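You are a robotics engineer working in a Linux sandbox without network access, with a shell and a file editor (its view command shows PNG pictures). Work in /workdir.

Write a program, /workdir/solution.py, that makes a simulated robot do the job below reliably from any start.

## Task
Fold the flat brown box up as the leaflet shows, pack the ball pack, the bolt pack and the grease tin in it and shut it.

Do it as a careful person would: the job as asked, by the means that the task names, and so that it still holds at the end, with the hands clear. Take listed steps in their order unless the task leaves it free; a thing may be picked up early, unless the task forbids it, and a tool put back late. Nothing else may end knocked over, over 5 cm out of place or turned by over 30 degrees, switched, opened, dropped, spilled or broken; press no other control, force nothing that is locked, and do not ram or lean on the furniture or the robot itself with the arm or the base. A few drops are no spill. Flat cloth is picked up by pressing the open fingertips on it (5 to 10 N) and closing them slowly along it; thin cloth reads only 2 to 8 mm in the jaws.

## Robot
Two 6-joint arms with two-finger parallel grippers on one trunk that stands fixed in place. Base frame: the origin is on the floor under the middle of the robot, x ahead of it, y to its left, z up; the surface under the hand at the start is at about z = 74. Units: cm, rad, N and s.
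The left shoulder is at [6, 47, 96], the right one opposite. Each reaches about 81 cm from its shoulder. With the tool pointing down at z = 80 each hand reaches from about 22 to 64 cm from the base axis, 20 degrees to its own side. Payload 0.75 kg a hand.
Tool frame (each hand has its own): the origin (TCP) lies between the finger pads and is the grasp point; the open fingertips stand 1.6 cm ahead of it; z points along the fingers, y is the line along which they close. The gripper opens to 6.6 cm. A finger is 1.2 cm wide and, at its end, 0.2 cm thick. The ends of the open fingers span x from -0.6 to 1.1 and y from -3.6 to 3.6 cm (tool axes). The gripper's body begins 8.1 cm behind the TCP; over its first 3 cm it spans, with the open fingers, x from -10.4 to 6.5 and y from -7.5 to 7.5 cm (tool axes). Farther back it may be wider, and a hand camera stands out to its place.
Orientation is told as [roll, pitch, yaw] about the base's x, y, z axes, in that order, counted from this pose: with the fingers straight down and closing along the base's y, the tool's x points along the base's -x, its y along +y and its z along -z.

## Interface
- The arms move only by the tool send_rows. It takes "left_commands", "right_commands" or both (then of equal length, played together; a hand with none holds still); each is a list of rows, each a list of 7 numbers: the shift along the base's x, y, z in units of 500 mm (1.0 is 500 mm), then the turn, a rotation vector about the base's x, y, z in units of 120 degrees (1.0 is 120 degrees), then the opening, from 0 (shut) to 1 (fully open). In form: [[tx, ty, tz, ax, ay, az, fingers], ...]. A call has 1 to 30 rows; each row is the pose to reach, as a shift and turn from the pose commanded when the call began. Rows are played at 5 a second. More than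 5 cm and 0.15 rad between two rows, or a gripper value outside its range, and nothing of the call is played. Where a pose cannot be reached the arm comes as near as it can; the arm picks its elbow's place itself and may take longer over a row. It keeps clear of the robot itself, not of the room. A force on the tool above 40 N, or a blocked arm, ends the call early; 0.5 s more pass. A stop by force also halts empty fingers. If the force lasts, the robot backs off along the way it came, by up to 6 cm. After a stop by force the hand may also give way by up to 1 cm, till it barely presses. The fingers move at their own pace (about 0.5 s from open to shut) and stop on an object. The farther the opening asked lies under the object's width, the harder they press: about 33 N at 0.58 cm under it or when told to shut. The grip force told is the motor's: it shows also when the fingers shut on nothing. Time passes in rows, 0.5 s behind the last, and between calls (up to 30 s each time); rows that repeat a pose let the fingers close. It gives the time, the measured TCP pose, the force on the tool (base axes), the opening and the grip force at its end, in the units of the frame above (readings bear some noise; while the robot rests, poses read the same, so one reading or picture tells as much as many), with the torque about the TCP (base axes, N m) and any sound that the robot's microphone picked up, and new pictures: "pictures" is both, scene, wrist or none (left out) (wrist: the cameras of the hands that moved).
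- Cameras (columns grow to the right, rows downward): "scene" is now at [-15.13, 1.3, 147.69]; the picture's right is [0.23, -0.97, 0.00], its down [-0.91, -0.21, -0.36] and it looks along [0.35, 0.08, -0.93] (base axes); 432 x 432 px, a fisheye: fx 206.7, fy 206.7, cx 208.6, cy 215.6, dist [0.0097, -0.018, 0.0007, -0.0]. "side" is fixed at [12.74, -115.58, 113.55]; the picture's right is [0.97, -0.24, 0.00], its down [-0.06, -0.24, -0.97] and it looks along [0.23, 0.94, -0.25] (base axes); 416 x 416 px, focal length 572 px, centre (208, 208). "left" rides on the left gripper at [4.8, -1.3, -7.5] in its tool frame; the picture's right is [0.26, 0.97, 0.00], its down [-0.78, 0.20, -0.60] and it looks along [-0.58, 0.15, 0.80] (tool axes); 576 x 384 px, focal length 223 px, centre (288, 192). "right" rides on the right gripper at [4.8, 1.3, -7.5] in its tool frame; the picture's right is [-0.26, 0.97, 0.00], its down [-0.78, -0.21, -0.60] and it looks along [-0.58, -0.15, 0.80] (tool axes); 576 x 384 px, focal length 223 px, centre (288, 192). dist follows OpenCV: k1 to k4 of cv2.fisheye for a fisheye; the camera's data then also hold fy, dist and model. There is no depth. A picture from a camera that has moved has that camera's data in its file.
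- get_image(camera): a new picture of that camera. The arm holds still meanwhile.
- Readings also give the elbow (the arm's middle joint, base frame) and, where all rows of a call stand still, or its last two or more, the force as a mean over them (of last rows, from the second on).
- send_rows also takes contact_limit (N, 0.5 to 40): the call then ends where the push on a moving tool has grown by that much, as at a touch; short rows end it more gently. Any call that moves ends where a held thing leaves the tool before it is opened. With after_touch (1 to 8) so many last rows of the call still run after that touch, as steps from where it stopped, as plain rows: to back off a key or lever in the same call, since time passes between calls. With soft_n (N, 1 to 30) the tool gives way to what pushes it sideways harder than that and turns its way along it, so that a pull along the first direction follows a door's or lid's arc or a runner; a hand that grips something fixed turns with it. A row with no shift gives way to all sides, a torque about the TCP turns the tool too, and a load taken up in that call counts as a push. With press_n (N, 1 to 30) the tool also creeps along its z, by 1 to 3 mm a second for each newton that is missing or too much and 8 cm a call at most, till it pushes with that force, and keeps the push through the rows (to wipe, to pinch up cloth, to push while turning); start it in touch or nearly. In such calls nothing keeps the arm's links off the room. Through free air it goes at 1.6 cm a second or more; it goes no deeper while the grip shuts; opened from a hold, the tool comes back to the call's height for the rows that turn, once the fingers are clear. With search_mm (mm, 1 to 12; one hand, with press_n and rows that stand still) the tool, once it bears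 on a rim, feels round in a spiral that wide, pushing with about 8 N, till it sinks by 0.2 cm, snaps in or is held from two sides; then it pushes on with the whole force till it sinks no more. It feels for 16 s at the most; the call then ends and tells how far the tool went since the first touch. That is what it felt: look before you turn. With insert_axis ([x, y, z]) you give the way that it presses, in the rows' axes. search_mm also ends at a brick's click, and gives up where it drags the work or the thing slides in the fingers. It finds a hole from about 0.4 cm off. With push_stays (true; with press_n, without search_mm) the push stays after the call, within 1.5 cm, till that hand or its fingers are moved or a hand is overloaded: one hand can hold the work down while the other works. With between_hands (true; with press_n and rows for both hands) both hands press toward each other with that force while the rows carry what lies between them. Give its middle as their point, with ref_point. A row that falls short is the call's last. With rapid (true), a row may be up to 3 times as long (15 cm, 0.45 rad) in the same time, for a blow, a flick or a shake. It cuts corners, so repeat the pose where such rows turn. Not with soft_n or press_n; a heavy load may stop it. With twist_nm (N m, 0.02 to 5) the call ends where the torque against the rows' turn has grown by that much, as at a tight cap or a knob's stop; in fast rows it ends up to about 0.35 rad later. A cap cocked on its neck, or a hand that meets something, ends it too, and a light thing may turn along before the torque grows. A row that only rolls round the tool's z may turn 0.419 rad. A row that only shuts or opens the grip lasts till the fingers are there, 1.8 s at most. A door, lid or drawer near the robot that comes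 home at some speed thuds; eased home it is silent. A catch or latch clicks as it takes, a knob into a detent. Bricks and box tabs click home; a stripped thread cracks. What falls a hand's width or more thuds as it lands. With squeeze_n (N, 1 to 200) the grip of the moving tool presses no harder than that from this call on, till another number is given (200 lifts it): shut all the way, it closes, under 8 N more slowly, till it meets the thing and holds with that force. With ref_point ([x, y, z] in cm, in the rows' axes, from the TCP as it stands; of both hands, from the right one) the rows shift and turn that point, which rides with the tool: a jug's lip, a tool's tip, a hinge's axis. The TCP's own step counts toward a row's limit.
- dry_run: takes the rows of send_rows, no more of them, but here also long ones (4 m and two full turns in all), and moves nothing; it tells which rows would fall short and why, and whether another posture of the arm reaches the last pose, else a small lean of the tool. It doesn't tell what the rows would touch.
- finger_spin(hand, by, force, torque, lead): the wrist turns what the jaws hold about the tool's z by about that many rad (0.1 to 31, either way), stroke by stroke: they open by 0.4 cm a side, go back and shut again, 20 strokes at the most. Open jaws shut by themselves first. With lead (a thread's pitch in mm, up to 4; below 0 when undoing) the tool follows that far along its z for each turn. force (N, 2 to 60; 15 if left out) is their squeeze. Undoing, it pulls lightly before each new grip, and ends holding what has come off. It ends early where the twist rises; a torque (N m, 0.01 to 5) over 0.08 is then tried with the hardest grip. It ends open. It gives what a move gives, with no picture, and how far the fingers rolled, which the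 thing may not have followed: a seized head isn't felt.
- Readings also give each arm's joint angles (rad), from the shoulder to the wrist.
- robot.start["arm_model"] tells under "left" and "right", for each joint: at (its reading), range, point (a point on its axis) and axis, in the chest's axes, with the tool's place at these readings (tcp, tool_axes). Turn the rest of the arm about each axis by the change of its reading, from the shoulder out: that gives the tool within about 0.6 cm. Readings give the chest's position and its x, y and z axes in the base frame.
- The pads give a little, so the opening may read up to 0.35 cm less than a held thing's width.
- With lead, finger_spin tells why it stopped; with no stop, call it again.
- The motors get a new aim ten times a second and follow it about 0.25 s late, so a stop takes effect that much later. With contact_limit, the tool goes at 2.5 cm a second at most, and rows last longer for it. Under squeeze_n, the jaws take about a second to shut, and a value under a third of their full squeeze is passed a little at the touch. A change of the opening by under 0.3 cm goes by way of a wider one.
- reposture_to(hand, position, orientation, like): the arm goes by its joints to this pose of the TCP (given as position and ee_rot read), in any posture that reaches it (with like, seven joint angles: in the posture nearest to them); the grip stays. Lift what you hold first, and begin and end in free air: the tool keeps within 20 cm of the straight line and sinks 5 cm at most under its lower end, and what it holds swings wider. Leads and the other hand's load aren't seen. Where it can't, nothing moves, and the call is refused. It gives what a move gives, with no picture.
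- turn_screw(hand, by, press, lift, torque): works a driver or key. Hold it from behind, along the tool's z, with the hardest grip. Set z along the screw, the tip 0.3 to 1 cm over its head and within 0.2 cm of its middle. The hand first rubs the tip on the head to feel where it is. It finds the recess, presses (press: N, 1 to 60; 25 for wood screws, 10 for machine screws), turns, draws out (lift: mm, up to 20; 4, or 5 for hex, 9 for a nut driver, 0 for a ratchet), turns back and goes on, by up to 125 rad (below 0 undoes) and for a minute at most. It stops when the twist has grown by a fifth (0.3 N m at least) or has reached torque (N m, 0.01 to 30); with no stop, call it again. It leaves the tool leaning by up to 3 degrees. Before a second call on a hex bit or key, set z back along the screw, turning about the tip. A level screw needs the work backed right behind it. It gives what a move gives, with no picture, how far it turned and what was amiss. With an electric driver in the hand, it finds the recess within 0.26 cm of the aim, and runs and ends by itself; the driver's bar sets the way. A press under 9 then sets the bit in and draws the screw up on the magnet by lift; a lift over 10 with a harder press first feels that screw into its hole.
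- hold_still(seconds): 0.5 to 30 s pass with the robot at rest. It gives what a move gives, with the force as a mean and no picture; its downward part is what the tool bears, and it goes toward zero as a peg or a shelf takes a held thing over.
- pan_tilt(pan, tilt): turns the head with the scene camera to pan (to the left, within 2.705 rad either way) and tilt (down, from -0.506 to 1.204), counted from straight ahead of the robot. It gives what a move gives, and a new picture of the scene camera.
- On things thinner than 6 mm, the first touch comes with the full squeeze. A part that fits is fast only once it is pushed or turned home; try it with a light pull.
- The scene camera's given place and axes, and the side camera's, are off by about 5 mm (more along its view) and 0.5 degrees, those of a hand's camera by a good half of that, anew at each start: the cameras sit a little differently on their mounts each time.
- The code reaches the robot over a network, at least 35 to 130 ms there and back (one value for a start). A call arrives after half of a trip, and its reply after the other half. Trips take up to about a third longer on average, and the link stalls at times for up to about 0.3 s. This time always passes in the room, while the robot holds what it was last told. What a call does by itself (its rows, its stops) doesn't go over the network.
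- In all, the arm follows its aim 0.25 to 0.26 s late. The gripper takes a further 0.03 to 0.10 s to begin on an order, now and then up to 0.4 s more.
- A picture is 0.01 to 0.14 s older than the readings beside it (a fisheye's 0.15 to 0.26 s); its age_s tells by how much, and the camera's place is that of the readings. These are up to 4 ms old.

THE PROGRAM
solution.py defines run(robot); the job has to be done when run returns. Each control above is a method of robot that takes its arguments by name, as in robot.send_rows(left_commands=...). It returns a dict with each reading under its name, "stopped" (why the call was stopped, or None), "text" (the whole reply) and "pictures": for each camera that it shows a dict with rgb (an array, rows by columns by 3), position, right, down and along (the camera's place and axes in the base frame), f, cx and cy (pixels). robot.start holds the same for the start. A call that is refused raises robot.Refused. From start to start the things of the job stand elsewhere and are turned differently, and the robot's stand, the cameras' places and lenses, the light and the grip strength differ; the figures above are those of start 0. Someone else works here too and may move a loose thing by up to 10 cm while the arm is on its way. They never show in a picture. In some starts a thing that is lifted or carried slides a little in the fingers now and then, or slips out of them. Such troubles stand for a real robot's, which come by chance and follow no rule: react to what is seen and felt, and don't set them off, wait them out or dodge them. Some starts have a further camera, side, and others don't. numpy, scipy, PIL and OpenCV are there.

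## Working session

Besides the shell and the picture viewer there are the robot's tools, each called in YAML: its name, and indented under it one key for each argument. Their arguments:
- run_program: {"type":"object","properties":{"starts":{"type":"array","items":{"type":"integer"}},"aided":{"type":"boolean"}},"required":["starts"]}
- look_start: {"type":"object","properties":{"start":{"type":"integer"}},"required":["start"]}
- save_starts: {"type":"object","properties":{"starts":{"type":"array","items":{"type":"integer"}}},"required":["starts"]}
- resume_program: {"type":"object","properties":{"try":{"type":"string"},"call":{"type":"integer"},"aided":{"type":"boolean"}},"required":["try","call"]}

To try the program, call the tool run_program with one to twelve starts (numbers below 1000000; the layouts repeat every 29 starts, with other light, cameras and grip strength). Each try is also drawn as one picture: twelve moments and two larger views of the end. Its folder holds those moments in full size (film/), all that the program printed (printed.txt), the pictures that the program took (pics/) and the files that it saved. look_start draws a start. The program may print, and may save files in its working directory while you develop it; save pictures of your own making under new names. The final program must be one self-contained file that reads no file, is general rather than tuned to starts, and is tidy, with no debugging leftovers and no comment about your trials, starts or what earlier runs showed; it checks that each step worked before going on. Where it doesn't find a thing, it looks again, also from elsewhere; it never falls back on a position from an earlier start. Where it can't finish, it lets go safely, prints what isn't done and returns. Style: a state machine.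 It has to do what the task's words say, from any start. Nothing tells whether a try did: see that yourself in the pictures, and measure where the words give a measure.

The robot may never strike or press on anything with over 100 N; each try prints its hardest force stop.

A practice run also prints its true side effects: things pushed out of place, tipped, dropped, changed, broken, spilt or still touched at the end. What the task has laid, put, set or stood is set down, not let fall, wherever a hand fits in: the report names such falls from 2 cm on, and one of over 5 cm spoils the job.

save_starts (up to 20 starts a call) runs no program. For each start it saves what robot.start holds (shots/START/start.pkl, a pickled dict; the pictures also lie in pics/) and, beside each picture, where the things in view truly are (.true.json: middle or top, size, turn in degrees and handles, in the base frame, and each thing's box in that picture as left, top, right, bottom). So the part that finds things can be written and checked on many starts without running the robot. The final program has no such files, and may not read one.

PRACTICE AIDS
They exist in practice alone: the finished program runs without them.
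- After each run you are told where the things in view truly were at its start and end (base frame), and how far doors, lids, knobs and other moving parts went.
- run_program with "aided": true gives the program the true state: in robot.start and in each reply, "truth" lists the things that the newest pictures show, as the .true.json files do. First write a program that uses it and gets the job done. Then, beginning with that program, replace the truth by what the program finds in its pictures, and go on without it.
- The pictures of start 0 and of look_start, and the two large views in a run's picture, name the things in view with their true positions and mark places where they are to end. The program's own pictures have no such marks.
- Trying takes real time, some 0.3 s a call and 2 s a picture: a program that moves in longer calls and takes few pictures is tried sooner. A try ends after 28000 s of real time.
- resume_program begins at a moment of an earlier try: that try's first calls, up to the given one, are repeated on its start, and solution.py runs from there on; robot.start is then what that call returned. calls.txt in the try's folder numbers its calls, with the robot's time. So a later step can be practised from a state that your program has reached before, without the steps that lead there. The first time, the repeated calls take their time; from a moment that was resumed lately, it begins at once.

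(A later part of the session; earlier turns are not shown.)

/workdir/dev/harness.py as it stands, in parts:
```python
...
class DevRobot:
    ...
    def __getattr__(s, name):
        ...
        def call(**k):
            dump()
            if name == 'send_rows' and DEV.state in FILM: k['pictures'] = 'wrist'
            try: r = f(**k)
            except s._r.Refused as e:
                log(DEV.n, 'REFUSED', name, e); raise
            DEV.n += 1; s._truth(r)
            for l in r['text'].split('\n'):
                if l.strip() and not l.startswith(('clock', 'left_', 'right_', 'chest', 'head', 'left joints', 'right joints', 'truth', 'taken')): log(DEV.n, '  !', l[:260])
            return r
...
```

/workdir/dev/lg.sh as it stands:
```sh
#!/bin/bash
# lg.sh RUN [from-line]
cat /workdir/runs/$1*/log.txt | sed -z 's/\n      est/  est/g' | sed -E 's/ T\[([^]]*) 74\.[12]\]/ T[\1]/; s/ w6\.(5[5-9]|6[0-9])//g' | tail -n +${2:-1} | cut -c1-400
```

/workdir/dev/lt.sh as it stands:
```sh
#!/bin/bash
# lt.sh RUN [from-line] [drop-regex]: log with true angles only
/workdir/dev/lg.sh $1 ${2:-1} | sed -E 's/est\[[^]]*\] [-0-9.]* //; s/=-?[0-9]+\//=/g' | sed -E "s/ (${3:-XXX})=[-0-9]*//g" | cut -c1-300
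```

View /workdir/runs/041_start0/film.png

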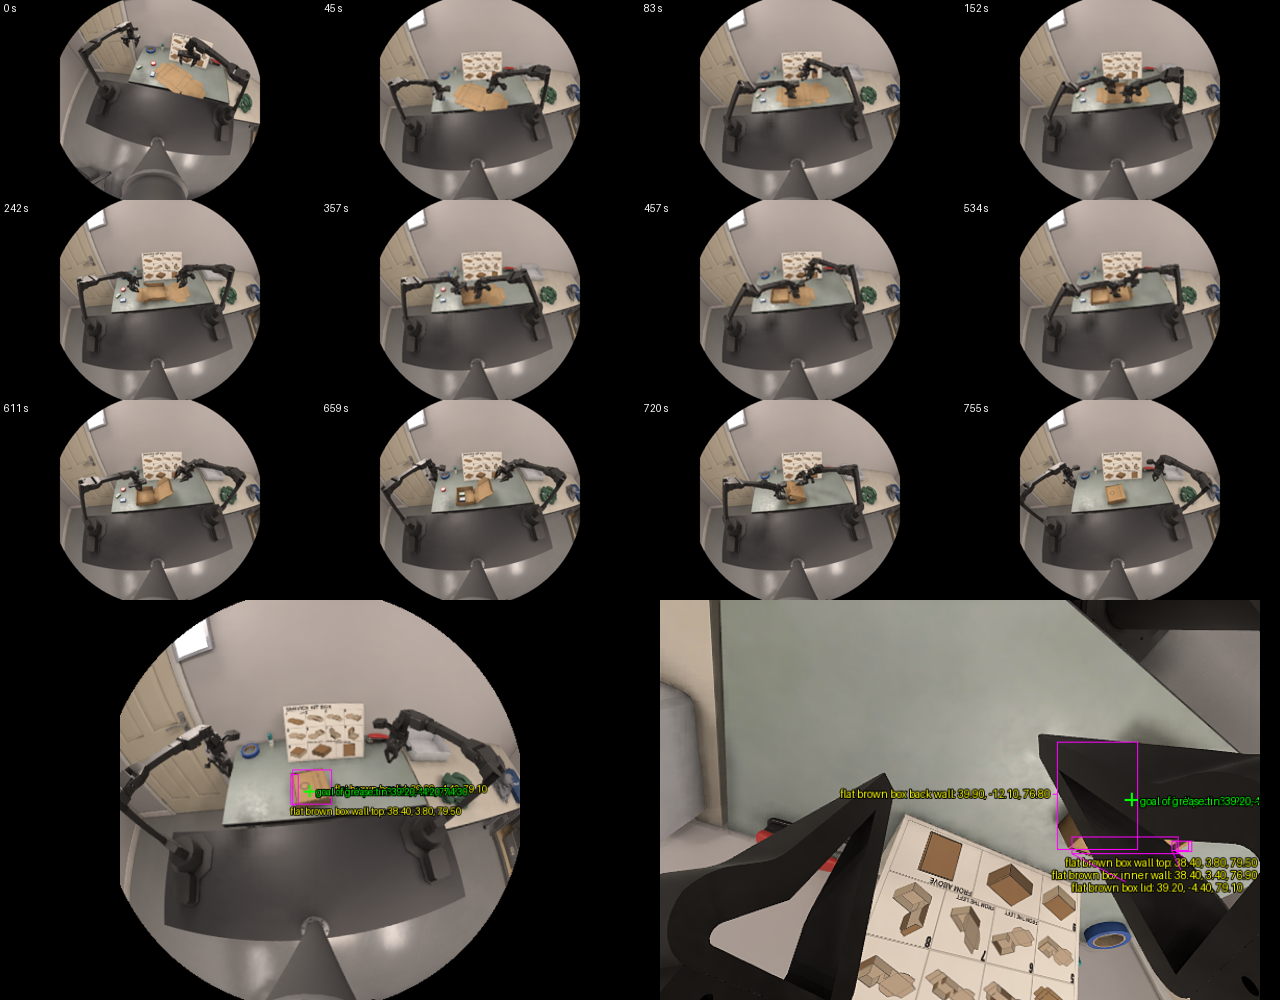

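```bash
cd /workdir && D='FS|NS|FBE|NBE|FFE|NFE|FW|WT|IW'; dev/lt.sh 041_start1 646 "$D" | head -42; echo ------; n=$(grep -n "== raise the lid" runs/041_start3/log.txt | cut -d: -f1);  dev/lt.sh 041_start3 $n "$D" | head -32 | tail -18
```

```text
== raise the lid 400 t=734
401   ! stops so far: 2, the hardest at 52 N
401 t=738 |l [-0.13 2.20 2.19] d[-0.13 0.20 0.27] e0.4 F[1 -1 2] |r [0.33 -20.36 1.75] d[0.33 -0.36 -0.12] e13.6 F[1 -1 2]
402 see left 1 T[37.7 10.8] 4 FWG=58 NWG=54 flap=86
403 see right 1 T[37.7 10.8] 4 FWG=58 NWG=54 flap=86
404   ! stops so far: 2, the hardest at 52 N
404 t=740 |l [-0.01 1.92 0.45] d[-0.01 -0.08 0.03] e0.4 F[-5 5 12] w6.52 |r [0.99 -20.37 1.03] d[0.99 -0.37 0.66] e13.6 F[-4 -5 18]
405   ! stops so far: 2, the hardest at 52 N
405 t=743 |l [0.31 -3.65 0.43] d[0.57 0.36 0.01] e0.7 F[-2 9 12] |r [-0.88 -25.91 1.11] d[0.75 0.06 0.74] e14.4 F[3 7 11] w6.51
406   ! stops so far: 2, the hardest at 52 N
406 t=745 |l [0.08 1.95 8.33] d[-0.00 -0.13 -0.09] e0.5 F[-0 1 -3] |r [0.50 -20.26 8.45] d[0.66 -0.34 0.08] e13.7 F[1 -1 -4]
407 see left 1 T[38.1 5.9] -1 FWG=58 NWG=54 flap=86
408 see right 1 T[38.1 5.9] -1 FWG=58 NWG=54 flap=86
409 see scene 1 T[38.1 5.9] -1 FWG=58 NWG=54 flap=86
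410   ! stops so far: 2, the hardest at 52 N
410 t=750 |l [0.20 2.06 1.76] d[0.20 0.06 -0.02] e0.3 F[1 -1 3] w0.00 |r [0.04 -29.17 6.40] d[0.04 -0.33 0.07] e2.4 F[0 0 3] w3.94
411 see right 0 T[38.1 5.9] -1 FWG=58 NWG=54 flap=86
412   ! stops so far: 2, the hardest at 52 N
412 t=752 |l [-0.05 1.96 0.30] d[-0.05 -0.04 0.02] e0.4 F[2 -2 15] w0.00 |r [0.04 -28.66 2.41] d[0.04 0.18 0.08] e0.6 F[1 1 2] w3.94
413   ! stops so far: 2, the hardest at 52 N
413 t=754 |r [0.03 -28.71 2.39] d[0.03 0.14 0.06] e0.7 F[-1 -1 3] w0.22
414   ! stops so far: 2, the hardest at 52 N
415   ! stops so far: 2, the hardest at 52 N
415 t=761 |r [-0.06 -24.28 12.94] d[-0.06 0.26 -0.03] e2.9 F[-4 -5 -0] w0.24
416   ! stops so far: 2, the hardest at 52 N
416 t=764 |r [-0.06 -27.79 6.57] d[-0.06 0.14 -0.02] e0.9 F[5 4 -1] w0.23
417   ! stops so far: 2, the hardest at 52 N
417 t=765 |r [-0.11 -27.76 6.55] d[-0.11 0.18 -0.04] e1.1 F[2 3 -2] w4.02
418   ! stops so far: 2, the hardest at 52 N
418 t=769 |r [0.05 -27.30 2.83] d[0.05 0.39 0.13] e4.9 F[-4 -3 2]
419   ! stops so far: 2, the hardest at 52 N
419 t=773 |r [0.66 -18.19 16.21] d[0.66 -0.29 0.31] e3.2 F[2 -3 -0]
420   ! stops so far: 2, the hardest at 52 N
420 t=777 |r [-0.33 -3.19 20.49] d[-0.33 0.30 -0.04] e4.2 F[-4 -6 -1]
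421   ! stops so far: 2, the hardest at 52 N
422   ! stops so far: 2, the hardest at 52 N
422 t=788 |r [-0.25 -27.32 19.88] d[-0.25 0.13 -0.02] e3.9 F[3 1 -1]
423 favours {'back wall': 39, 'lid': 2} {'back wall': 4, 'lid': 0} -> 0.24
423 see right 1 T[38.2 6.1] 0 BW=4 lid=15 FWG=58 NWG=54 flap=86
== TROUBLE raise the lid 423 the back wall isn't up
424   ! stops so far: 2, the hardest at 52 N
424 t=790 |l [-0.05 1.49 0.56] d[-0.04 -0.31 0.28] e0.8 F[2 -1 8] w1.97
------
325 t=601 |r [-0.06 -24.49 12.82] d[-0.06 0.06 -0.16] e0.2 F[-4 -5 -1] w0.16
326 t=604 |r [-0.06 -27.84 6.72] d[-0.06 0.12 0.13] e0.3 F[6 5 -2] w0.16
327 t=605 |r [-0.04 -27.91 6.67] d[-0.04 0.05 0.08] e0.3 F[4 4 -2] w4.00
328 t=609 |r [0.11 -27.73 2.87] d[0.11 -0.05 0.18] e0.4 F[-2 -1 3]
329 t=613 |r [-0.09 -17.91 15.65] d[-0.09 -0.01 -0.26] e0.5 F[2 -1 -4]
330 t=617 |r [-0.24 -3.40 20.29] d[-0.24 0.09 -0.24] e0.5 F[-5 -6 -1]
332 t=628 |r [-0.22 -27.49 19.66] d[-0.22 -0.04 -0.23] e0.3 F[3 2 -1]
333 favours {'back wall': 39, 'lid': 2} {'back wall': 4, 'lid': 0} -> 1.0
333 see right 1 T[37.8 5.8] 1 BW=40 lid=9 FWG=56 NWG=57 flap=85
334 t=631 |l [0.40 2.23 10.25] d[0.12 0.09 -0.03] e0.5 F[0 1 -3] w0.00
335 peek scene T[37.7 5.8] 1 BW=40 lid=9 FWG=56 NWG=57 flap=85
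== pack the ball pack 335 t=631
336 t=634 |l [4.40 22.45 21.12] d[-0.09 -0.16 0.12] e0.2 F[6 -5 0] w0.00
337 item ball pack [31.0 27.6] -90.0 [30.3 27.7 75.0] -90.0
338 see left -1 T[37.7 5.8] 1 BW=40 FWG=56 NWG=57 flap=85
339 see scene 1 T[37.7 5.8] 1 BW=40 FWG=56 NWG=57 flap=85
340 t=638 |l [-6.88 21.99 4.53] d[0.11 -0.01 0.03] e0.3 F[1 1 2]
341 item ball pack [30.8 27.3] -90.0 [30.3 27.7 75.0] -90.0
```

```bash
cd /workdir && sed -i "s/'truth', 'taken')/'truth', 'taken', 'stops so far')/" dev/harness.py; sed -i 's#^cat /workdir/runs/$1\*/log.txt |#cat /workdir/runs/$1*/log.txt | sed "s/.*stops so far.*/@@/" |#; s#| cut -c1-400#| grep -v "^@@" | cut -c1-400#' dev/lg.sh; D='FS|NS|FBE|NBE|FFE|NFE|FW|WT|IW'; dev/lt.sh 041_start1 508 "$D" | head -104 | cut -c1-190 | grep -v "see "
```

```text
== fold the flap 336 t=624
337 t=627 |r [3.11 -34.70 10.06] d[-0.39 0.17 0.09] e13.4 F[-5 -2 0]
338 t=629 |l [-0.75 -20.00 2.19] d[0.05 -0.00 0.11] e0.3 F[-5 8 3]
340 t=631 |l [-0.74 -20.11 0.55] d[0.06 -0.11 -0.04] e0.8 F[3 -4 20]
341 t=633 |r [3.35 -30.24 2.52] d[-0.15 0.23 0.35] e13.0 F[-3 -1 2]
343 t=636 |r [3.01 -29.54 0.94] d[-0.49 0.33 -0.03] e13.4 F[-6 -17 2] |l [-0.82 -19.95 0.52] d[0.05 0.02 -0.07] e0.7 F[4 4 23]
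344 t=640 |r [1.77 -25.31 4.08] d[-1.73 3.83 0.72] e12.8 F[0 0 -4]
344 pry 13 0 -> 0.0
345 favours {'flap': 42} {'flap': 2} -> 0.5
346 t=642 |r [3.03 -30.54 4.46] d[-0.47 0.13 -0.00] e13.1 F[5 2 -3] |l [-0.81 -19.89 0.55] d[0.06 0.08 -0.04] e0.8 F[1 0 22]
347 t=643 |r [2.84 -30.52 2.15] d[-0.66 -0.05 -0.01] e13.1 F[-3 -2 1]
349 t=646 |r [2.87 -29.68 0.93] d[-0.63 0.19 -0.04] e12.7 F[-5 -14 3] |l [-0.89 -20.12 0.56] d[0.06 0.08 -0.03] e0.9 F[-0 7 23]
350 t=650 |r [2.36 -26.29 3.51] d[-1.14 2.85 0.75] e11.8 F[-0 -0 -3]
350 pry 8 0.6 -> 0.0
351 favours {'flap': 42} {'flap': 2} -> 0.57
352 t=651 |r [2.73 -26.38 4.31] d[-0.77 1.48 0.41] e12.1 F[0 0 -3] |l [-0.88 -20.11 0.55] d[0.07 0.09 -0.04] e0.9 F[-1 4 23]
353 t=654 |r [2.31 -24.43 2.86] d[-1.19 0.66 -0.18] e12.9 F[-5 -2 2] w3.00 |l [-0.88 -20.11 0.55] d[0.07 0.09 -0.04] e0.9 F[-2 3 24]
353 hinge -> 148.96
354 t=655 |r [2.59 -24.28 2.96] d[-0.91 0.82 -0.08] e12.6 F[-1 -0 1] w3.00
354 hinge -> 148.93
355 t=657 |r [2.80 -24.52 2.91] d[-0.70 0.58 -0.13] e12.4 F[-0 -0 0] w3.00
355 hinge -> 147.59
356 t=659 |r [2.80 -24.54 2.91] d[-0.70 0.56 -0.13] e12.4 F[0 1 -1] w3.00
356 hinge -> 147.42
357 t=660 |r [2.81 -24.55 2.91] d[-0.69 0.55 -0.13] e12.5 F[1 1 -1] w3.00
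357 hinge -> 147.3
358 t=662 |r [2.80 -24.56 2.90] d[-0.70 0.54 -0.14] e12.5 F[2 1 -0] w3.00
358 hinge -> 147.35
359 t=664 |r [2.80 -24.57 2.90] d[-0.70 0.53 -0.14] e12.5 F[0 0 0] w3.00
359 hinge -> 147.26
360 t=665 |r [2.79 -24.59 2.90] d[-0.71 0.50 -0.14] e12.5 F[1 1 -0] w3.00
361 t=668 |r [3.08 -33.51 10.12] d[-0.42 0.08 0.15] e12.1 F[-0 -0 -4]
362 favours {'flap': 85} {'flap': 12} -> 0.02
== TROUBLE fold the flap 362 the flap isn't up
363 t=671 |l [-0.64 -20.28 0.69] d[0.28 -0.10 0.10] e1.0 F[1 -0 1]
364 t=672 |l [-0.73 -18.54 4.07] d[0.15 -0.12 0.06] e0.4 F[6 -8 -4]
365 t=674 |l [-2.74 -14.38 16.10] d[-0.03 -0.04 0.10] e0.4 F[4 -5 -0]
366 t=676 |r [2.75 -33.14 11.39] d[-0.23 0.39 1.27] e9.8 F[-5 -3 1]
367 t=677 |r [3.27 -34.26 14.04] d[-0.31 0.00 0.08] e11.2 F[1 -0 -3]
368 t=678 |r [1.31 -38.19 16.23] d[-0.10 -0.02 0.23] e3.0 F[6 3 -1]
369 t=681 |l [-0.82 19.47 22.04] d[0.03 0.20 0.04] e0.3 F[5 -3 0] |r [-3.91 -48.94 21.81] d[-0.16 -0.28 -0.19] e7.2 F[4 0 0]
370 search -> 0.92
371 t=686 |l [-2.16 16.96 14.90] d[-0.16 -0.04 -0.10] e0.7 F[1 -1 2] |r [-0.13 -17.75 14.61] d[-0.13 0.25 -0.39] e2.8 F[-3 -4 1]
== fold the flap 373 t=686
374 t=688 |r [3.55 -35.11 10.11] d[0.05 -0.24 0.15] e0.4 F[5 3 -2]
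375 t=692 |l [-0.77 -19.90 1.78] d[0.03 0.10 -0.31] e0.2 F[-3 6 2]
377 t=694 |l [-0.81 -20.00 0.54] d[-0.01 -0.00 -0.05] e0.6 F[3 -4 19]
378 t=696 |r [3.59 -30.56 2.40] d[0.09 -0.09 0.23] e0.4 F[-4 -3 2]
380 t=699 |r [3.58 -29.82 1.01] d[0.08 0.05 0.05] e1.2 F[-5 -20 10] |l [-0.94 -19.70 0.53] d[-0.00 0.05 -0.06] e0.7 F[-2 9 20]
381 t=703 |r [3.82 -28.78 3.77] d[0.32 0.36 0.41] e2.3 F[-3 -16 4]
381 pry 13 0 -> 1.0
382 t=705 |r [3.23 -30.61 4.40] d[-0.27 0.06 -0.07] e0.3 F[6 3 -3] |l [-0.91 -19.64 0.52] d[0.03 0.10 -0.07] e0.8 F[1 0 22]
383 t=706 |r [3.05 -30.59 1.87] d[-0.45 -0.11 -0.30] e0.6 F[-4 -2 2]
385 t=708 |r [3.32 -29.35 1.03] d[-0.18 0.53 0.07] e0.9 F[-4 -11 4] |l [-1.09 -19.77 0.53] d[0.03 0.11 -0.06] e0.8 F[-2 6 20]
386 t=713 |r [3.44 -27.56 3.27] d[-0.06 1.58 0.51] e1.9 F[1 -5 -3]
386 pry 8 0.6 -> 0.0
387 favours {'flap': 42} {'flap': 2} -> 0.64
388 t=714 |r [3.19 -27.26 3.69] d[-0.31 0.60 -0.21] e0.7 F[2 -1 -6] |l [-1.08 -19.77 0.52] d[0.04 0.11 -0.07] e0.9 F[1 -0 22]
389 t=717 |r [3.21 -24.85 3.00] d[-0.29 0.25 -0.04] e3.2 F[-4 -4 5] w3.04 |l [-1.07 -19.77 0.52] d[0.04 0.11 -0.07] e0.9 F[1 0 22]
389 hinge -> 143.28
390 t=718 |r [3.21 -24.83 2.97] d[-0.29 0.27 -0.06] e3.2 F[-4 -4 4] w3.05
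390 hinge -> 143.76
391 t=720 |r [3.24 -24.79 2.92] d[-0.26 0.30 -0.11] e3.3 F[-4 -3 4] w3.04
391 hinge -> 144.83
392 t=722 |r [3.33 -24.71 2.94] d[-0.17 0.38 -0.10] e3.3 F[1 -2 3] w3.05
392 hinge -> 145.38
393 t=723 |r [3.33 -24.71 2.94] d[-0.17 0.38 -0.10] e3.3 F[-2 -1 3] w3.03
393 hinge -> 145.38
394 t=725 |r [3.33 -24.81 2.94] d[-0.17 0.29 -0.10] e3.4 F[-3 -2 2] w3.02
394 hinge -> 144.52
395 t=726 |r [3.33 -24.79 2.95] d[-0.17 0.31 -0.09] e3.4 F[-1 -1 2] w3.03
395 hinge -> 144.58
396 t=728 |r [3.34 -24.80 2.95] d[-0.16 0.30 -0.09] e3.3 F[-0 -1 2] w3.03
397 t=731 |r [3.51 -33.62 9.80] d[0.01 -0.02 -0.17] e0.2 F[-0 -1 -3]
398 favours {'flap': 85} {'flap': 12} -> 0.97
399 t=734 |l [-1.09 -20.13 10.77] d[0.11 -0.08 0.18] e0.2 F[-1 1 -3]
400 peek scene T[37.7 10.8] 4 FWG=58 NWG=54 flap=86
== raise the lid 400 t=734
401 t=738 |l [-0.13 2.20 2.19] d[-0.13 0.20 0.27] e0.4 F[1 -1 2] |r [0.33 -20.36 1.75] d[0.33 -0.36 -0.12] e13.6 F[1 -1 2]
404 t=740 |l [-0.01 1.92 0.45] d[-0.01 -0.08 0.03] e0.4 F[-5 5 12] w6.52 |r [0.99 -20.37 1.03] d[0.99 -0.37 0.66] e13.6 F[-4 -5 18]
405 t=743 |l [0.31 -3.65 0.43] d[0.57 0.36 0.01] e0.7 F[-2 9 12] |r [-0.88 -25.91 1.11] d[0.75 0.06 0.74] e14.4 F[3 7 11] w6.51
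406 t=745 |l [0.08 1.95 8.33] d[-0.00 -0.13 -0.09] e0.5 F[-0 1 -3] |r [0.50 -20.26 8.45] d[0.66 -0.34 0.08] e13.7 F[1 -1 -4]
410 t=750 |l [0.20 2.06 1.76] d[0.20 0.06 -0.02] e0.3 F[1 -1 3] w0.00 |r [0.04 -29.17 6.40] d[0.04 -0.33 0.07] e2.4 F[0 0 3] w3.94
412 t=752 |l [-0.05 1.96 0.30] d[-0.05 -0.04 0.02] e0.4 F[2 -2 15] w0.00 |r [0.04 -28.66 2.41] d[0.04 0.18 0.08] e0.6 F[1 1 2] w3.94
413 t=754 |r [0.03 -28.71 2.39] d[0.03 0.14 0.06] e0.7 F[-1 -1 3] w0.22
415 t=761 |r [-0.06 -24.28 12.94] d[-0.06 0.26 -0.03] e2.9 F[-4 -5 -0] w0.24
416 t=764 |r [-0.06 -27.79 6.57] d[-0.06 0.14 -0.02] e0.9 F[5 4 -1] w0.23
```

```bash
cd /workdir && D='FS|NS|FBE|NBE|FFE|NFE|FW|WT|IW'; dev/lt.sh 041_start1 428 "$D" | head -44 | cut -c1-230 | sed 's/ |l .*//'; grep -h "  !" runs/041_*/log.txt | grep -v "stops so far" | sed -E 's/^[0-9]+ +! //; s/[0-9.]+/N/g' | cut -c1-200 | sort | uniq -c | sort -rn | head -20
```

```text
== fold the near wing 298 t=558
299 t=560 |r [-10.11 -24.92 8.79] d[-0.14 0.08 0.28] e2.6 F[-2 -4 1]
300 t=562
301 see left 1 T[38.9 10.3] -1 FWG=58
302 t=564
303 t=566 |r [-9.92 -25.14 1.68] d[-0.14 -0.14 -0.03] e2.2 F[-3 -2 2]
304 see right 1 T[38.9 10.3] -1 FWG=58
305 t=569 |r [-9.54 -25.04 0.32] d[-0.37 -0.04 -0.19] e1.4 F[-21 -8 15]
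306 t=573 |r [-5.62 -25.43 3.34] d[2.82 -0.43 0.44] e3.0 F[-1 0 -4]
306 pry 13 0 -> 0.0
307 favours {'near wing': 42} {'near wing': 2} -> 0.43
308 t=575 |r [-9.90 -24.91 4.00] d[0.08 0.09 -0.01] e0.4 F[3 4 -3]
309 t=576 |r [-9.97 -25.10 1.63] d[-0.19 -0.10 -0.07] e0.3 F[-3 -2 2]
310 see right 1 T[38.9 10.3] -1 FWG=58 NWG=0
311 t=578 |r [-9.62 -24.98 0.40] d[-0.45 0.02 -0.11] e1.1 F[-22 -5 8]
312 t=583 |r [-5.46 -25.50 3.34] d[2.98 -0.50 0.44] e3.1 F[-1 0 -4]
312 pry 13 0 -> 0.0
313 favours {'near wing': 42} {'near wing': 2} -> 0.43
314 t=584 |r [-9.81 -24.78 4.05] d[0.16 0.22 0.04] e0.4 F[3 3 -2]
315 t=586 |r [-9.66 -24.78 1.83] d[0.11 0.22 0.12] e0.6 F[0 -0 2]
316 see right 1 T[38.8 10.3] -1 FWG=58 NWG=0
317 t=588 |r [-9.04 -25.02 0.45] d[0.13 -0.02 -0.06] e0.8 F[-17 -6 11]
318 t=593 |r [-8.19 -25.16 2.55] d[0.25 -0.16 -0.36] e1.3 F[-13 -3 -3]
318 pry 13 0 -> 1.0
319 t=594 |r [-9.79 -24.90 4.05] d[0.19 0.10 0.04] e0.3 F[2 4 -4]
320 t=595 |r [-9.59 -24.87 1.90] d[0.18 0.13 0.19] e0.4 F[-0 1 2]
321 see right 1 T[38.5 10.5] 1 FWG=58 NWG=8
322 t=598 |r [-8.91 -25.12 0.46] d[0.26 -0.12 -0.05] e0.3 F[-11 -6 7]
323 t=602 |r [-8.38 -25.09 1.96] d[0.07 -0.09 -0.34] e1.3 F[-11 -2 -4]
323 pry 8 0.6 -> 1.0
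324 t=603 |r [-7.51 -25.05 3.16] d[-0.35 -0.05 -0.28] e1.1 F[-10 -3 -3]
325 t=606 |r [-4.12 -24.69 4.29] d[0.24 0.31 0.27] e2.4 F[-8 -2 3]
325 hinge -> 102.72
326 t=608 |r [-3.96 -24.71 4.27] d[0.40 0.29 0.25] e2.9 F[-5 -1 5]
326 hinge -> 105.19
327 t=609 |r [-4.02 -24.69 4.27] d[0.34 0.31 0.25] e2.6 F[-3 -1 3]
327 hinge -> 104.28
328 t=611 |r [-4.19 -24.64 4.23] d[0.17 0.36 0.21] e2.1 F[-4 -1 3]
328 hinge -> 101.7
329 t=612 |r [-4.20 -24.63 4.22] d[0.16 0.37 0.20] e2.0 F[-4 -2 4]
329 hinge -> 101.71
330 t=614 |r [-4.20 -24.63 4.22] d[0.16 0.37 0.20] e2.0 F[-4 -2 3]
330 hinge -> 101.71
331 t=616 |r [-4.20 -24.63 4.21] d[0.16 0.37 0.19] e2.0 F[-4 -1 3]
      8 heard: click, click
      6 right hand out of reach, approached as far as the arm can: row N (row N: joint N at its end (N is at the shoulder); short by N cm and N rad)
      3 stopped in row N (left hand): the force on the tool passed its limit at N N (the readings are from after the stop); the commanded pose is now the measured one
      2 stopped in row N (left hand): the held thing left the tool; the commanded pose is now the measured one
```

```bash
cd /workdir && D='FS|NS|FBE|NBE|FFE|NFE|FW|WT|IW'; dev/lt.sh 041_start1 500 "$D" | head -14 | cut -c1-330; grep -n "out of reach" runs/041_*/log.txt | cut -c1-260; grep -n -i "^33[2-7]" runs/041_start1/calls.txt | cut -c1-250; ls runs/041_start1 | head; grep -n "Trouble" runs/041_start1/printed.txt | head -3
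```

```text
332 t=617 |r [-4.20 -24.62 4.19] d[0.16 0.38 0.18] e2.0 F[-4 -2 4]
333 t=621 |r [-10.76 -24.96 9.48] d[0.13 0.04 -0.03] e0.2 F[1 -0 -3]
334 favours {'near wing': 60} {'near wing': 8} -> 0.9
334 see right 1 T[38.4 10.5] 2 FWG=58 NWG=54
335 t=624 |l [0.83 -18.83 8.53] d[-0.01 -0.01 0.01] e0.5 F[0 0 -3]
336 peek scene T[38.3 10.5] 1 FWG=58 NWG=54
== fold the flap 336 t=624
337 t=627 |r [3.11 -34.70 10.06] d[-0.39 0.17 0.09] e13.4 F[-5 -2 0]
338 t=629 |l [-0.75 -20.00 2.19] d[0.05 -0.00 0.11] e0.3 F[-5 8 3]
339 see left 1 T[38.3 10.5] 1 FWG=58 NWG=54
340 t=631 |l [-0.74 -20.11 0.55] d[0.06 -0.11 -0.04] e0.8 F[3 -4 20]
341 t=633 |r [3.35 -30.24 2.52] d[-0.15 0.23 0.35] e13.0 F[-3 -1 2]
342 see right 1 T[38.3 10.5] 1 FWG=58 NWG=54
343 t=636 |r [3.01 -29.54 0.94] d[-0.49 0.33 -0.03] e13.4 F[-6 -17 2] |l [-0.82 -19.95 0.52] d[0.05 0.02 -0.07] e0.7 F[4 4 23]
runs/041_start6/log.txt:505:424   ! right hand out of reach, approached as far as the arm can: row 14 (row 14: joint 5 at its end (1 is at the shoulder); short by 1.0 cm and 0.052 rad)
runs/041_start6/log.txt:512:429   ! right hand out of reach, approached as far as the arm can: row 1 (row 1: joint 5 at its end (1 is at the shoulder); short by 0.7 cm and 0.07 rad)
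runs/041_start6/log.txt:519:433   ! right hand out of reach, approached as far as the arm can: row 14 (row 14: joint 5 at its end (1 is at the shoulder); short by 0.6 cm and 0.035 rad)
runs/041_start6/log.txt:526:438   ! right hand out of reach, approached as far as the arm can: row 1 (row 1: joint 5 at its end (1 is at the shoulder); short by 0.7 cm and 0.07 rad)
runs/041_start6/log.txt:533:442   ! right hand out of reach, approached as far as the arm can: row 25 (row 25: joint 6 at its end (1 is at the shoulder); short by 1.0 cm and 0.122 rad)
runs/041_start6/log.txt:545:451   ! right hand out of reach, approached as far as the arm can: row 25 (row 25: joint 6 at its end (1 is at the shoulder); short by 0.9 cm and 0.087 rad)
332:332 617.2 s send_rows
333:333 621.0 s send_rows
334:334 621.1 s get_image
335:335 623.5 s send_rows
336:336 623.6 s get_image
337:337 626.8 s send_rows
calls.txt
film
film.png
log.txt
pics
printed.txt
solution.py
states.pkl
1:Trouble in 'lock its tabs': the inner wall doesn't go upright
2:Trouble in 'roll the front wall over the ears': stopped in row 6 (left hand): the force on the tool passed its limit at 42 N (the readings are from after the stop); the commanded pose is now the measured one
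3:Trouble in 'roll the front wall over the ears': stopped in row 6 (left hand): the force on the tool passed its limit at 52 N (the readings are from after the stop); the commanded pose is now the measured one
```

```bash
cd /workdir && D='FS|NS|FBE|NBE|FFE|NFE'; dev/lt.sh 041_start1 258 "$D" | head -76 | grep -v "see\|search\|STOP" | cut -c1-170; grep -n -B6 -A12 "left the tool" runs/041_start*/log.txt | grep -v "stops so far" | cut -c1-200 | head -30
```

```text
== TROUBLE roll the front wall over the ears 215 stopped in row 6 (left hand): the force on the tool passed its limit at 42 N (the readings are from after the stop); the 
216 t=412 |l [0.68 6.19 7.13] d[0.18 0.04 0.46] e1.0 F[-4 4 8] w6.15
217 t=413 |l [0.25 7.79 9.81] d[-0.23 0.03 -0.39] e0.8 F[5 -4 -3] w6.24
218 t=415 |l [-1.40 11.90 16.06] d[0.09 0.13 0.06] e0.2 F[5 -3 -2] w6.24
219 t=417 |r [0.94 -2.03 2.21] d[0.94 1.27 1.80] e3.4 F[0 -1 -3]
220 t=418 |r [1.77 -2.15 8.03] d[1.77 1.93 3.72] e5.8 F[4 7 -2]
221 t=420 |r [-1.93 -7.81 16.55] d[0.10 0.25 0.55] e0.9 F[4 6 -1]
222 t=425 |l [0.53 24.83 21.97] d[0.03 0.03 -0.03] e0.2 F[-0 -0 -3] w6.52 |r [-0.31 -43.33 22.12] d[-0.38 -0.14 0.12] e10.2 F[6 3 1]
224 t=429 |l [-1.97 17.02 15.11] d[0.03 0.02 0.11] e0.4 F[2 0 3] w6.52 |r [-0.36 -17.95 15.31] d[-0.36 0.05 0.31] e7.1 F[-4 -3 1]
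== roll the front wall over the ears 226 t=429
227 t=434 |r [-0.05 -3.11 1.89] d[-0.05 0.19 -0.02] e3.6 F[0 1 2]
229 t=435 |r [0.20 -3.61 0.29] d[0.20 -0.31 -0.12] e0.5 F[-1 0 20]
230 t=438 |l [-0.07 16.15 5.92] d[-0.07 -0.04 0.08] e0.5 F[-3 2 2] w5.01
231 t=442 |l [0.29 6.83 7.55] d[0.29 -0.33 1.52] e1.9 F[-11 12 27] w4.85
232   ! stopped in row 6 (left hand): the force on the tool passed its limit at 52 N (the readings are from after the stop); the commanded pose is now the measured one
232 t=443 |l [0.74 6.27 6.95] d[0.00 0.00 0.00] e0.0 F[2 -0 1] w4.47
== TROUBLE roll the front wall over the ears 232 stopped in row 6 (left hand): the force on the tool passed its limit at 52 N (the readings are from after the stop); the 
233 t=445 |l [0.76 6.10 7.42] d[0.02 -0.17 0.47] e1.1 F[-1 3 8] w6.39
234 t=446 |l [0.34 8.01 9.92] d[-0.35 -0.02 -0.45] e0.7 F[4 -4 -3] w6.44
235 t=448 |l [-1.42 12.15 16.06] d[-0.12 0.11 0.06] e0.1 F[4 -4 -1] w6.44
236 t=450 |r [1.10 -2.38 2.06] d[1.10 0.92 1.64] e2.9 F[1 0 -3]
237 t=451 |r [1.00 -2.34 7.63] d[1.00 1.73 3.32] e4.6 F[4 6 -3]
238 t=453 |r [-2.15 -8.06 16.04] d[-0.14 0.01 0.04] e0.4 F[4 5 -2]
239 t=458 |l [0.43 24.92 21.91] d[0.12 -0.03 -0.09] e0.7 F[0 -1 -3] w6.44 |r [-0.10 -43.25 22.28] d[-0.29 -0.20 0.28] e18.8 F[5 4 0]
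241 t=462 |l [-2.09 17.07 14.97] d[-0.09 0.07 -0.03] e0.5 F[1 -0 2] w6.44 |r [-0.33 -17.93 15.55] d[-0.33 0.07 0.55] e13.7 F[-0 1 2]
== roll the front wall over the ears 243 t=462
244 t=467 |r [0.22 -3.48 2.19] d[0.22 -0.18 0.28] e1.7 F[0 1 2]
246 t=469 |r [0.02 -3.29 0.27] d[0.02 0.01 -0.14] e0.2 F[-4 -3 21]
247 t=472 |l [0.01 16.15 5.96] d[0.01 -0.04 0.12] e0.5 F[-3 2 3] w5.04
248 t=474 |l [0.08 7.60 5.67] d[0.08 0.44 -0.36] e0.7 F[-4 3 3] w4.91
249 t=477 |l [-0.04 6.88 3.79] d[-0.04 0.17 -0.23] e0.4 F[-3 3 2] w4.43
250 t=480 |r [0.10 -13.92 9.85] d[0.10 0.08 -0.15] e0.6 F[4 4 -1]
251   ! stopped in row 3 (left hand): the held thing left the tool; the commanded pose is now the measured one
252 t=482 |l [-0.15 7.28 3.08] d[-0.15 0.39 -0.10] e0.6 F[-3 4 3] w3.36
252 t=482 |l [-0.15 7.28 3.08] d[-0.15 0.39 -0.10] e0.6 F[-3 4 3] w3.36
253 peek scene T[36.4 5.2] 0 FW=84 WT=56 IW=80
== lock its tabs 253 t=482
254 t=484 |l [-0.13 7.25 1.27] d[-0.13 0.52 -0.03] e0.4 F[-4 4 3] w3.44
255 t=486 |l [0.02 8.09 1.40] d[0.02 0.29 0.10] e0.3 F[3 -3 -1] w0.82
256   ! heard: click, click
256 t=489 |l [-0.32 8.59 0.81] d[-0.32 0.79 -0.49] e1.2 F[-0 0 -3] w0.92
257 t=490 |l [-0.06 8.39 0.83] d[-0.06 0.39 -0.17] e0.4 F[5 -5 -2] w5.03
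258 t=495 |l [0.02 8.19 6.61] d[0.02 0.44 0.11] e0.1 F[1 -1 3] w0.00
259 t=498 |l [0.03 7.73 5.44] d[0.03 -0.02 -0.16] e0.2 F[-1 2 4] w0.00
260 t=499 |l [-0.18 7.80 10.41] d[-0.18 0.05 -0.19] e0.2 F[-0 1 -3] w0.00
262 peek scene T[36.1 5.7] 0 FW=90 WT=89 IW=90
== fold the far wing 262 t=499
263 t=502 |l [0.05 2.02 2.08] d[0.05 0.02 0.17] e0.3 F[1 -1 2] |r [-0.06 -19.92 1.29] d[-0.06 0.08 -0.58] e0.7 F[1 1 2]
266 t=504 |l [-0.01 2.07 0.42] d[-0.01 0.07 0.00] e0.3 F[-0 -1 13] w6.51 |r [-0.10 -19.88 0.29] d[-0.10 0.12 -0.08] e0.3 F[-2 -1 13]
267 t=507 |l [2.49 7.11 0.46] d[-0.09 -0.17 0.04] e1.4 F[2 -6 6] |r [2.97 -14.89 0.29] d[0.28 -0.18 -0.08] e0.2 F[-4 -7 10]
268 t=509 |l [-0.02 2.10 8.17] d[-0.09 0.04 -0.24] e0.1 F[-0 0 -3] |r [0.02 -19.80 7.95] d[-0.10 0.14 -0.42] e0.7 F[1 0 -4]
272 t=512 |r [9.53 -24.93 8.54] d[-0.44 0.07 -0.04] e1.5 F[-6 -4 1]
273 t=515 |l [-1.37 -18.81 1.82] d[-0.07 -0.21 -0.20] e0.5 F[0 -1 2]
275 t=516 |l [-1.21 -18.66 0.46] d[0.09 -0.06 -0.06] e0.6 F[4 -8 20]
276 t=519 |r [9.43 -25.03 1.77] d[-0.34 -0.03 -0.01] e2.1 F[2 0 2]
278 t=521 |r [9.15 -25.03 0.64] d[-0.03 -0.03 0.06] e1.2 F[14 -1 2] |l [-1.56 -18.51 0.49] d[-0.01 0.11 -0.03] e1.2 F[-11 3 21]
279 t=525 |r [8.48 -25.28 2.48] d[0.04 -0.28 -0.49] e2.4 F[17 -1 -1]
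runs/041_start1/log.txt-325-248 t=474 |l [0.08 7.60 5.67] d[0.08 0.44 -0.36] e0.7 F[-4 3 3] w4.91
runs/041_start1/log.txt-327-249 t=477 |l [-0.04 6.88 3.79] d[-0.04 0.17 -0.23] e0.4 F[-3 3 2] w4.43
runs/041_start1/log.txt-329-250 t=480 |r [0.10 -13.92 9.85] d[0.10 0.08 -0.15] e0.6 F[4 4 -1] w6.59
runs/041_start1/log.txt:331:251   ! stopped in row 3 (left hand): the held thing left the tool; the commanded pose is now the measured one
runs/041_start1/log.txt-333-252 t=482 |l [-0.15 7.28 3.08] d[-0.15 0.39 -0.10] e0.6 F[-3 4 3] w3.36
runs/041_start1/log.txt-334-252 t=482 |l [-0.15 7.28 3.08] d[-0.15 0.39 -0.10] e0.6 F[-3 4 3] w3.36
runs/041_start1/log.txt-335-253 peek scene est[35.9 5.0] -0.2 T[36.4 5.2 74.2] 0 FS=93/90 NS=89/90 FFE=85/89 NFE=84/89 FBE=86/85 NBE=85/84 FW=58/84 WT=58/56 IW=58/80
runs/041_start1/log.txt-336-== lock its tabs 253 t=482
runs/041_start1/log.txt-338-254 t=484 |l [-0.13 7.25 1.27] d[-0.13 0.52 -0.03] e0.4 F[-4 4 3] w3.44
runs/041_start1/log.txt-340-255 t=486 |l [0.02 8.09 1.40] d[0.02 0.29 0.10] e0.3 F[3 -3 -1] w0.82
runs/041_start1/log.txt-341-256   ! heard: click, click
runs/041_start1/log.txt-343-256 t=489 |l [-0.32 8.59 0.81] d[-0.32 0.79 -0.49] e1.2 F[-0 0 -3] w0.92
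--
runs/041_start6/log.txt-258-220 see right 0 est[37.5 -0.2] 1.0 T[37.7 -0.3 74.1] 0 FS=91/90 NS=90/90 FFE=85/90 NFE=84/90 FBE=86/86 NBE=84/84 FW=89/89 WT=55/72 IW=53/102
runs/041_start6/log.txt-259-221 t=399 |r [0.00 -3.30 0.38] d[0.00 0.00 -0.04] e0.3 F[1 0 22] w6.61
runs/041_start6/log.txt-260-222 t=402 |l [0.11 16.09 5.78] d[0.11 -0.10 -0.06] e0.1 F[-3 2 3] w5.03
runs/041_start6/log.txt-261-223 t=405 |l [-0.04 7.57 5.42] d[-0.04 0.41 -0.60] e0.7 F[-4 5 3] w4.93
runs/041_start6/log.txt-262-224 t=408 |l [-0.08 6.94 3.70] d[-0.08 0.23 -0.32] e0.5 F[-4 5 6] w4.18
runs/041_start6/log.txt-263-225 t=411 |r [0.10 -14.09 10.03] d[0.10 -0.09 0.03] e0.2 F[5 4 -2] w6.60
runs/041_start6/log.txt:264:226   ! stopped in row 3 (left hand): the held thing left the tool; the commanded pose is now the measured one
runs/041_start6/log.txt-265-227 t=413 |l [-0.07 6.86 3.17] d[-0.07 -0.03 -0.01] e0.2 F[-1 1 2] w3.35
runs/041_start6/log.txt-266-227 t=413 |l [-0.07 6.86 3.17] d[-0.07 -0.03 -0.01] e0.2 F[-1 1 2] w3.35
runs/041_start6/log.txt-267-228 peek scene est[37.5 -0.2] 1.0 T[37.8 -0.6 74.1] 0 FS=91/90 NS=90/90 FFE=85/89 NFE=84/90 FBE=86/86 NBE=84/84 FW=58/85 WT=58/63 IW=58/75
runs/041_start6/log.txt-268-== lock its tabs 228 t=413
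runs/041_start6/log.txt-269-229 t=416 |l [-0.09 6.97 1.10] d[-0.09 0.24 -0.20] e0.5 F[-4 5 3] w3.44
runs/041_start6/log.txt-270-230 t=417 |l [-0.02 7.81 1.20] d[-0.02 0.01 -0.10] e0.5 F[5 -7 0] w0.84
runs/041_start6/log.txt-271-231   ! heard: click, click
runs/041_start6/log.txt-272-231 t=420 |l [-0.20 8.12 0.99] d[-0.20 0.32 -0.31] e0.7 F[1 -3 -4] w0.85
runs/041_start6/log.txt-273-232 t=421 |l [0.07 8.04 1.08] d[0.07 0.04 0.08] e0.3 F[2 -3 -2] w4.97
runs/041_start6/log.txt-274-233 t=426 |l [0.15 7.68 6.58] d[0.15 -0.07 0.08] e0.4 F[0 -1 3] w0.00
```

```bash
cd /workdir && D='FS|NS|FBE|NBE|FFE|NFE|FW|WT|IW'; n=$(grep -n "== tip the lid" runs/041_start6/log.txt | head -1| cut -d: -f1); dev/lg.sh 041_start6 $n | sed -E "s/ ($D)=[-0-9\/]*//g" | head -26 | cut -c1-200; echo; n=$(grep -n "== pack the ball" runs/041_start9/log.txt | head -1| cut -d: -f1); dev/lg.sh 041_start9 $n | sed -E "s/ ($D)=[-0-9\/]*//g" | head -36 | cut -c1-200; grep -n "left the tool" runs/0[23]*/log.txt | cut -c1-60 | head
```

```text
== tip the lid over 398 t=705
399 t=708 |l [0.07 10.85 2.49] d[0.07 0.10 -0.01] e0.3 F[-3 3 2]
400 t=711 |l [0.17 -0.61 2.33] d[0.17 0.17 -0.17] e0.5 F[-4 5 2]
401 see left 1 est[37.7 -4.0] 0.5 T[37.8 -4.1] 0 BW=39/41 FWG=57/58 NWG=54/54 flap=86/84
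402 see right 1 est[37.7 -3.9] 0.7 T[37.8 -4.1] 0 BW=39/41 FWG=57/58 NWG=54/54 flap=86/84
403 t=716 |l [-0.18 8.60 2.55] d[-0.18 -0.15 0.05] e0.5 F[3 -1 -2] |r [7.49 -24.53 9.91] d[-0.01 0.11 0.12] e1.0 F[0 -1 2]
405 t=724 |r [7.82 -3.46 14.01] d[0.32 -0.22 -0.15] e0.5 F[-5 -3 3]
406 peek scene est[37.7 -3.9] 0.7 T[37.8 -4.4] 0 BW=90/90 lid=28/30 FWG=57/58 NWG=54/54 flap=86/84
== tuck in the wings 406 t=724
407 t=730 |l [-11.84 -1.55 14.90] d[0.13 0.24 0.01] e0.4 F[-0 1 2] w0.00
408 see left 1 est[37.4 -4.1] 1.0 T[37.8 -4.3] 1 BW=91/90 lid=26/30 FWG=57/58 NWG=54/54 flap=86/84
409 see right 1 est[37.6 -4.1] 1.0 T[37.8 -4.3] 1 BW=90/90 lid=27/30 FWG=57/58 NWG=54/54 flap=86/84
410 t=734 |r [4.91 -2.80 13.80] d[0.24 -0.16 -0.06] e0.7 F[13 4 -2] |l [-8.75 -1.58 12.93] d[-0.98 -0.66 -0.04] e1.4 F[-8 9 1] w0.00
411 t=737 |r [4.01 1.28 9.16] d[-0.66 0.24 -0.37] e1.7 F[3 -1 2] |l [-7.52 1.64 8.41] d[0.26 -0.37 0.56] e0.8 F[-2 -1 4] w0.00
412 t=740 |r [7.09 -0.53 11.38] d[-0.41 0.18 -0.01] e0.6 F[5 3 -3] |l [-11.48 1.32 10.74] d[-0.01 -0.28 -0.13] e0.1 F[1 0 -4] w0.00
413 see left -1 est[37.6 -4.1] 1.0 T[43.8 3.1] -51 BW=89/86 lid=54/22 FWG=88/83 NWG=88/54 flap=86/84
414 see right -1 est[37.6 -4.1] 1.0 T[43.8 3.1] -51 BW=89/85 lid=54/22 FWG=88/83 NWG=88/54 flap=86/84
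415 see scene -1 est[37.6 -4.1] 1.0 T[43.8 3.1] -51 BW=89/85 lid=54/22 FWG=88/83 NWG=88/54 flap=86/84
== TROUBLE tuck in the wings 415 the box isn't where it was
416 t=742 |l [-11.49 1.29 10.91] d[-0.01 -0.03 0.18] e0.1 F[0 -0 -4] w2.03
417 t=744 |l [-13.07 1.84 14.29] d[0.06 -0.01 0.10] e0.3 F[1 -6 -3] w2.03
418 t=745 |l [-14.97 5.75 16.10] d[0.10 -0.13 0.10] e0.5 F[1 -6 -1] w2.03
419 t=747 |r [7.12 -0.61 11.40] d[0.02 -0.08 0.02] e0.3 F[6 2 -3]
420 t=748 |r [7.21 -3.07 14.18] d[0.09 -0.18 -0.06] e0.1 F[5 3 -2]
421 t=749 |r [4.99 -6.78 15.99] d[-0.06 0.08 -0.01] e0.1 F[6 3 -2]
422 t=754 |l [-1.19 34.10 21.97] d[-0.22 -0.01 -0.03] e0.5 F[-5 2 -1] w6.39 |r [-2.24 -33.83 22.03] d[-0.07 0.05 0.03] e1.3 F[5 3 1]

== pack the ball pack 336 t=610
337 t=614 |l [5.04 22.32 21.26] d[-0.13 -0.26 0.26] e0.2 F[7 -4 2] w0.03
338 item ball pack [69.1 36.9] 22.0 [28.5 35.3 75.0] -34.0
339 t=619 |l [32.41 30.97 4.40] d[-0.02 0.00 -0.10] e0.5 F[1 -1 2]
341 t=623 |l [5.31 22.73 20.93] d[0.14 0.15 -0.07] e0.5 F[7 -3 0] w0.02
342 item ball pack [69.4 37.0] 22.0 [28.5 35.3 75.0] -34.0
343   ! stopped in row 20 (left hand): the force on the tool passed its limit at 40 N (the readings are from after the stop); the commanded pose is now the measured one
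343 STOP stopped in row 20 (left hand): the force on the tool passed its limit at 40 N (the readings are from after the stop); the commanded pose is now the measured one
343 t=628 |l [32.86 30.39 5.67] d[0.00 0.00 0.00] e0.0 F[7 -2 -2]
== TROUBLE pack the ball pack 343 stopped in row 20 (left hand): the force on the tool passed its limit at 40 N (the readings are from after the stop); the commanded pose is now the measured one
344 t=630 |l [32.86 30.39 5.71] d[-0.00 -0.00 0.04] e0.1 F[5 -1 -2]
345 t=631 |l [31.96 30.12 10.17] d[0.28 0.17 0.78] e0.6 F[12 -2 -1]
346 t=633 |l [29.72 33.79 16.04] d[-0.04 -0.19 0.04] e0.2 F[11 -3 -0]
347 t=635 |r [-0.09 -27.06 19.94] d[-0.11 -0.15 0.03] e0.2 F[1 -0 -1]
348 t=636 |r [-0.24 -28.40 23.14] d[-0.24 0.23 -0.22] e0.3 F[1 1 -4]
349 t=637 |r [-1.87 -32.53 23.36] d[0.20 0.06 0.01] e0.3 F[5 1 -0]
350 t=640 |l [-0.78 24.82 21.69] d[0.02 0.13 -0.31] e0.6 F[6 -3 0] |r [-2.19 -43.49 22.13] d[-0.13 -0.19 0.13] e0.8 F[6 1 0]
351 search -> 0.78
351 see scene 1 est[37.5 5.8] 0.7 T[37.5 5.6] 1 BW=38/40 lid=4/0 FWG=53/54 NWG=55/56 flap=87/85
352 t=644 |l [-2.19 17.46 15.27] d[-0.19 0.46 0.27] e0.9 F[1 -0 2] |r [0.22 -18.28 22.59] d[0.22 -0.28 -0.41] e0.8 F[-3 -3 -0]
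353 see left 1 est[37.6 6.0] 0.7 T[37.5 5.6] 1 BW=38/40 lid=4/0 FWG=53/54 NWG=55/56 flap=87/85
354 see right 1 est[37.4 5.8] 0.8 T[37.5 5.6] 1 BW=39/40 lid=2/0 FWG=53/54 NWG=55/56 flap=87/85
== pack the ball pack 354 t=644
355 t=648 |l [4.94 21.89 20.96] d[0.06 -0.22 -0.04] e1.4 F[-5 3 -1] w0.01
357 t=650 |l [4.51 9.10 20.91] d[-0.19 -0.01 -0.09] e0.3 F[-6 5 -1] w0.01
359 t=654 |l [-7.00 16.33 21.17] d[0.20 0.06 0.17] e1.1 F[5 -4 1] w0.01
360 item ball pack [29.0 35.5] -34.0 [28.5 35.3 75.0] -34.0
361 see left 1 est[37.5 5.9] 1.1 T[37.5 5.6] 1 BW=39/40 lid=2/0 FWG=53/54 NWG=55/56 flap=87/85
362 t=658 |l [-7.96 29.63 4.63] d[-0.08 -0.16 0.13] e0.3 F[1 -2 2]
363 item ball pack [28.3 35.5] -34.0 [28.5 35.3 75.0] -34.0
364 t=660 |l [-8.61 29.95 0.42] d[-0.03 0.15 -0.18] e0.3 F[1 -1 3]
365 t=661 |l [-8.63 30.00 0.34] d[-0.06 0.20 -0.26] e0.2 F[3 -0 8] w3.69
366 t=666 |l [-3.02 3.05 7.72] d[-0.02 0.35 -0.18] e1.2 F[-4 7 -2] w3.69
367 t=668 |l [-2.84 2.60 0.90] d[0.16 -0.10 0.02] e0.2 F[1 1 10] w3.69
368 t=670 |l [-2.99 2.76 0.47] d[0.01 0.06 -0.41] e0.3 F[1 -1 1] w5.14
369 t=672 |l [-2.98 2.51 10.20] d[0.02 -0.19 0.02] e0.2 F[-1 2 -2] w5.14
runs/026_start13/log.txt:47:164   ! stopped in row 5 (left h
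runs/026_start13/log.txt:48:164 STOP stopped in row 5 (left 
runs/026_start13/log.txt:66:<run_path>.Trouble: stopped in r
runs/028_start13/log.txt:213:184   ! stopped in row 3 (left 
runs/028_start13/log.txt:214:184 STOP stopped in row 3 (left
runs/028_start13/log.txt:232:<run_path>.Trouble: stopped in 
runs/029_start2/log.txt:218:193   ! stopped in row 3 (left h
runs/029_start5/log.txt:207:183   ! stopped in row 3 (left h
runs/031_start2/log.txt:1:193   ! stopped in row 6 (left han
runs/031_start2/log.txt:2:194   ! stopped in row 2 (left han
```

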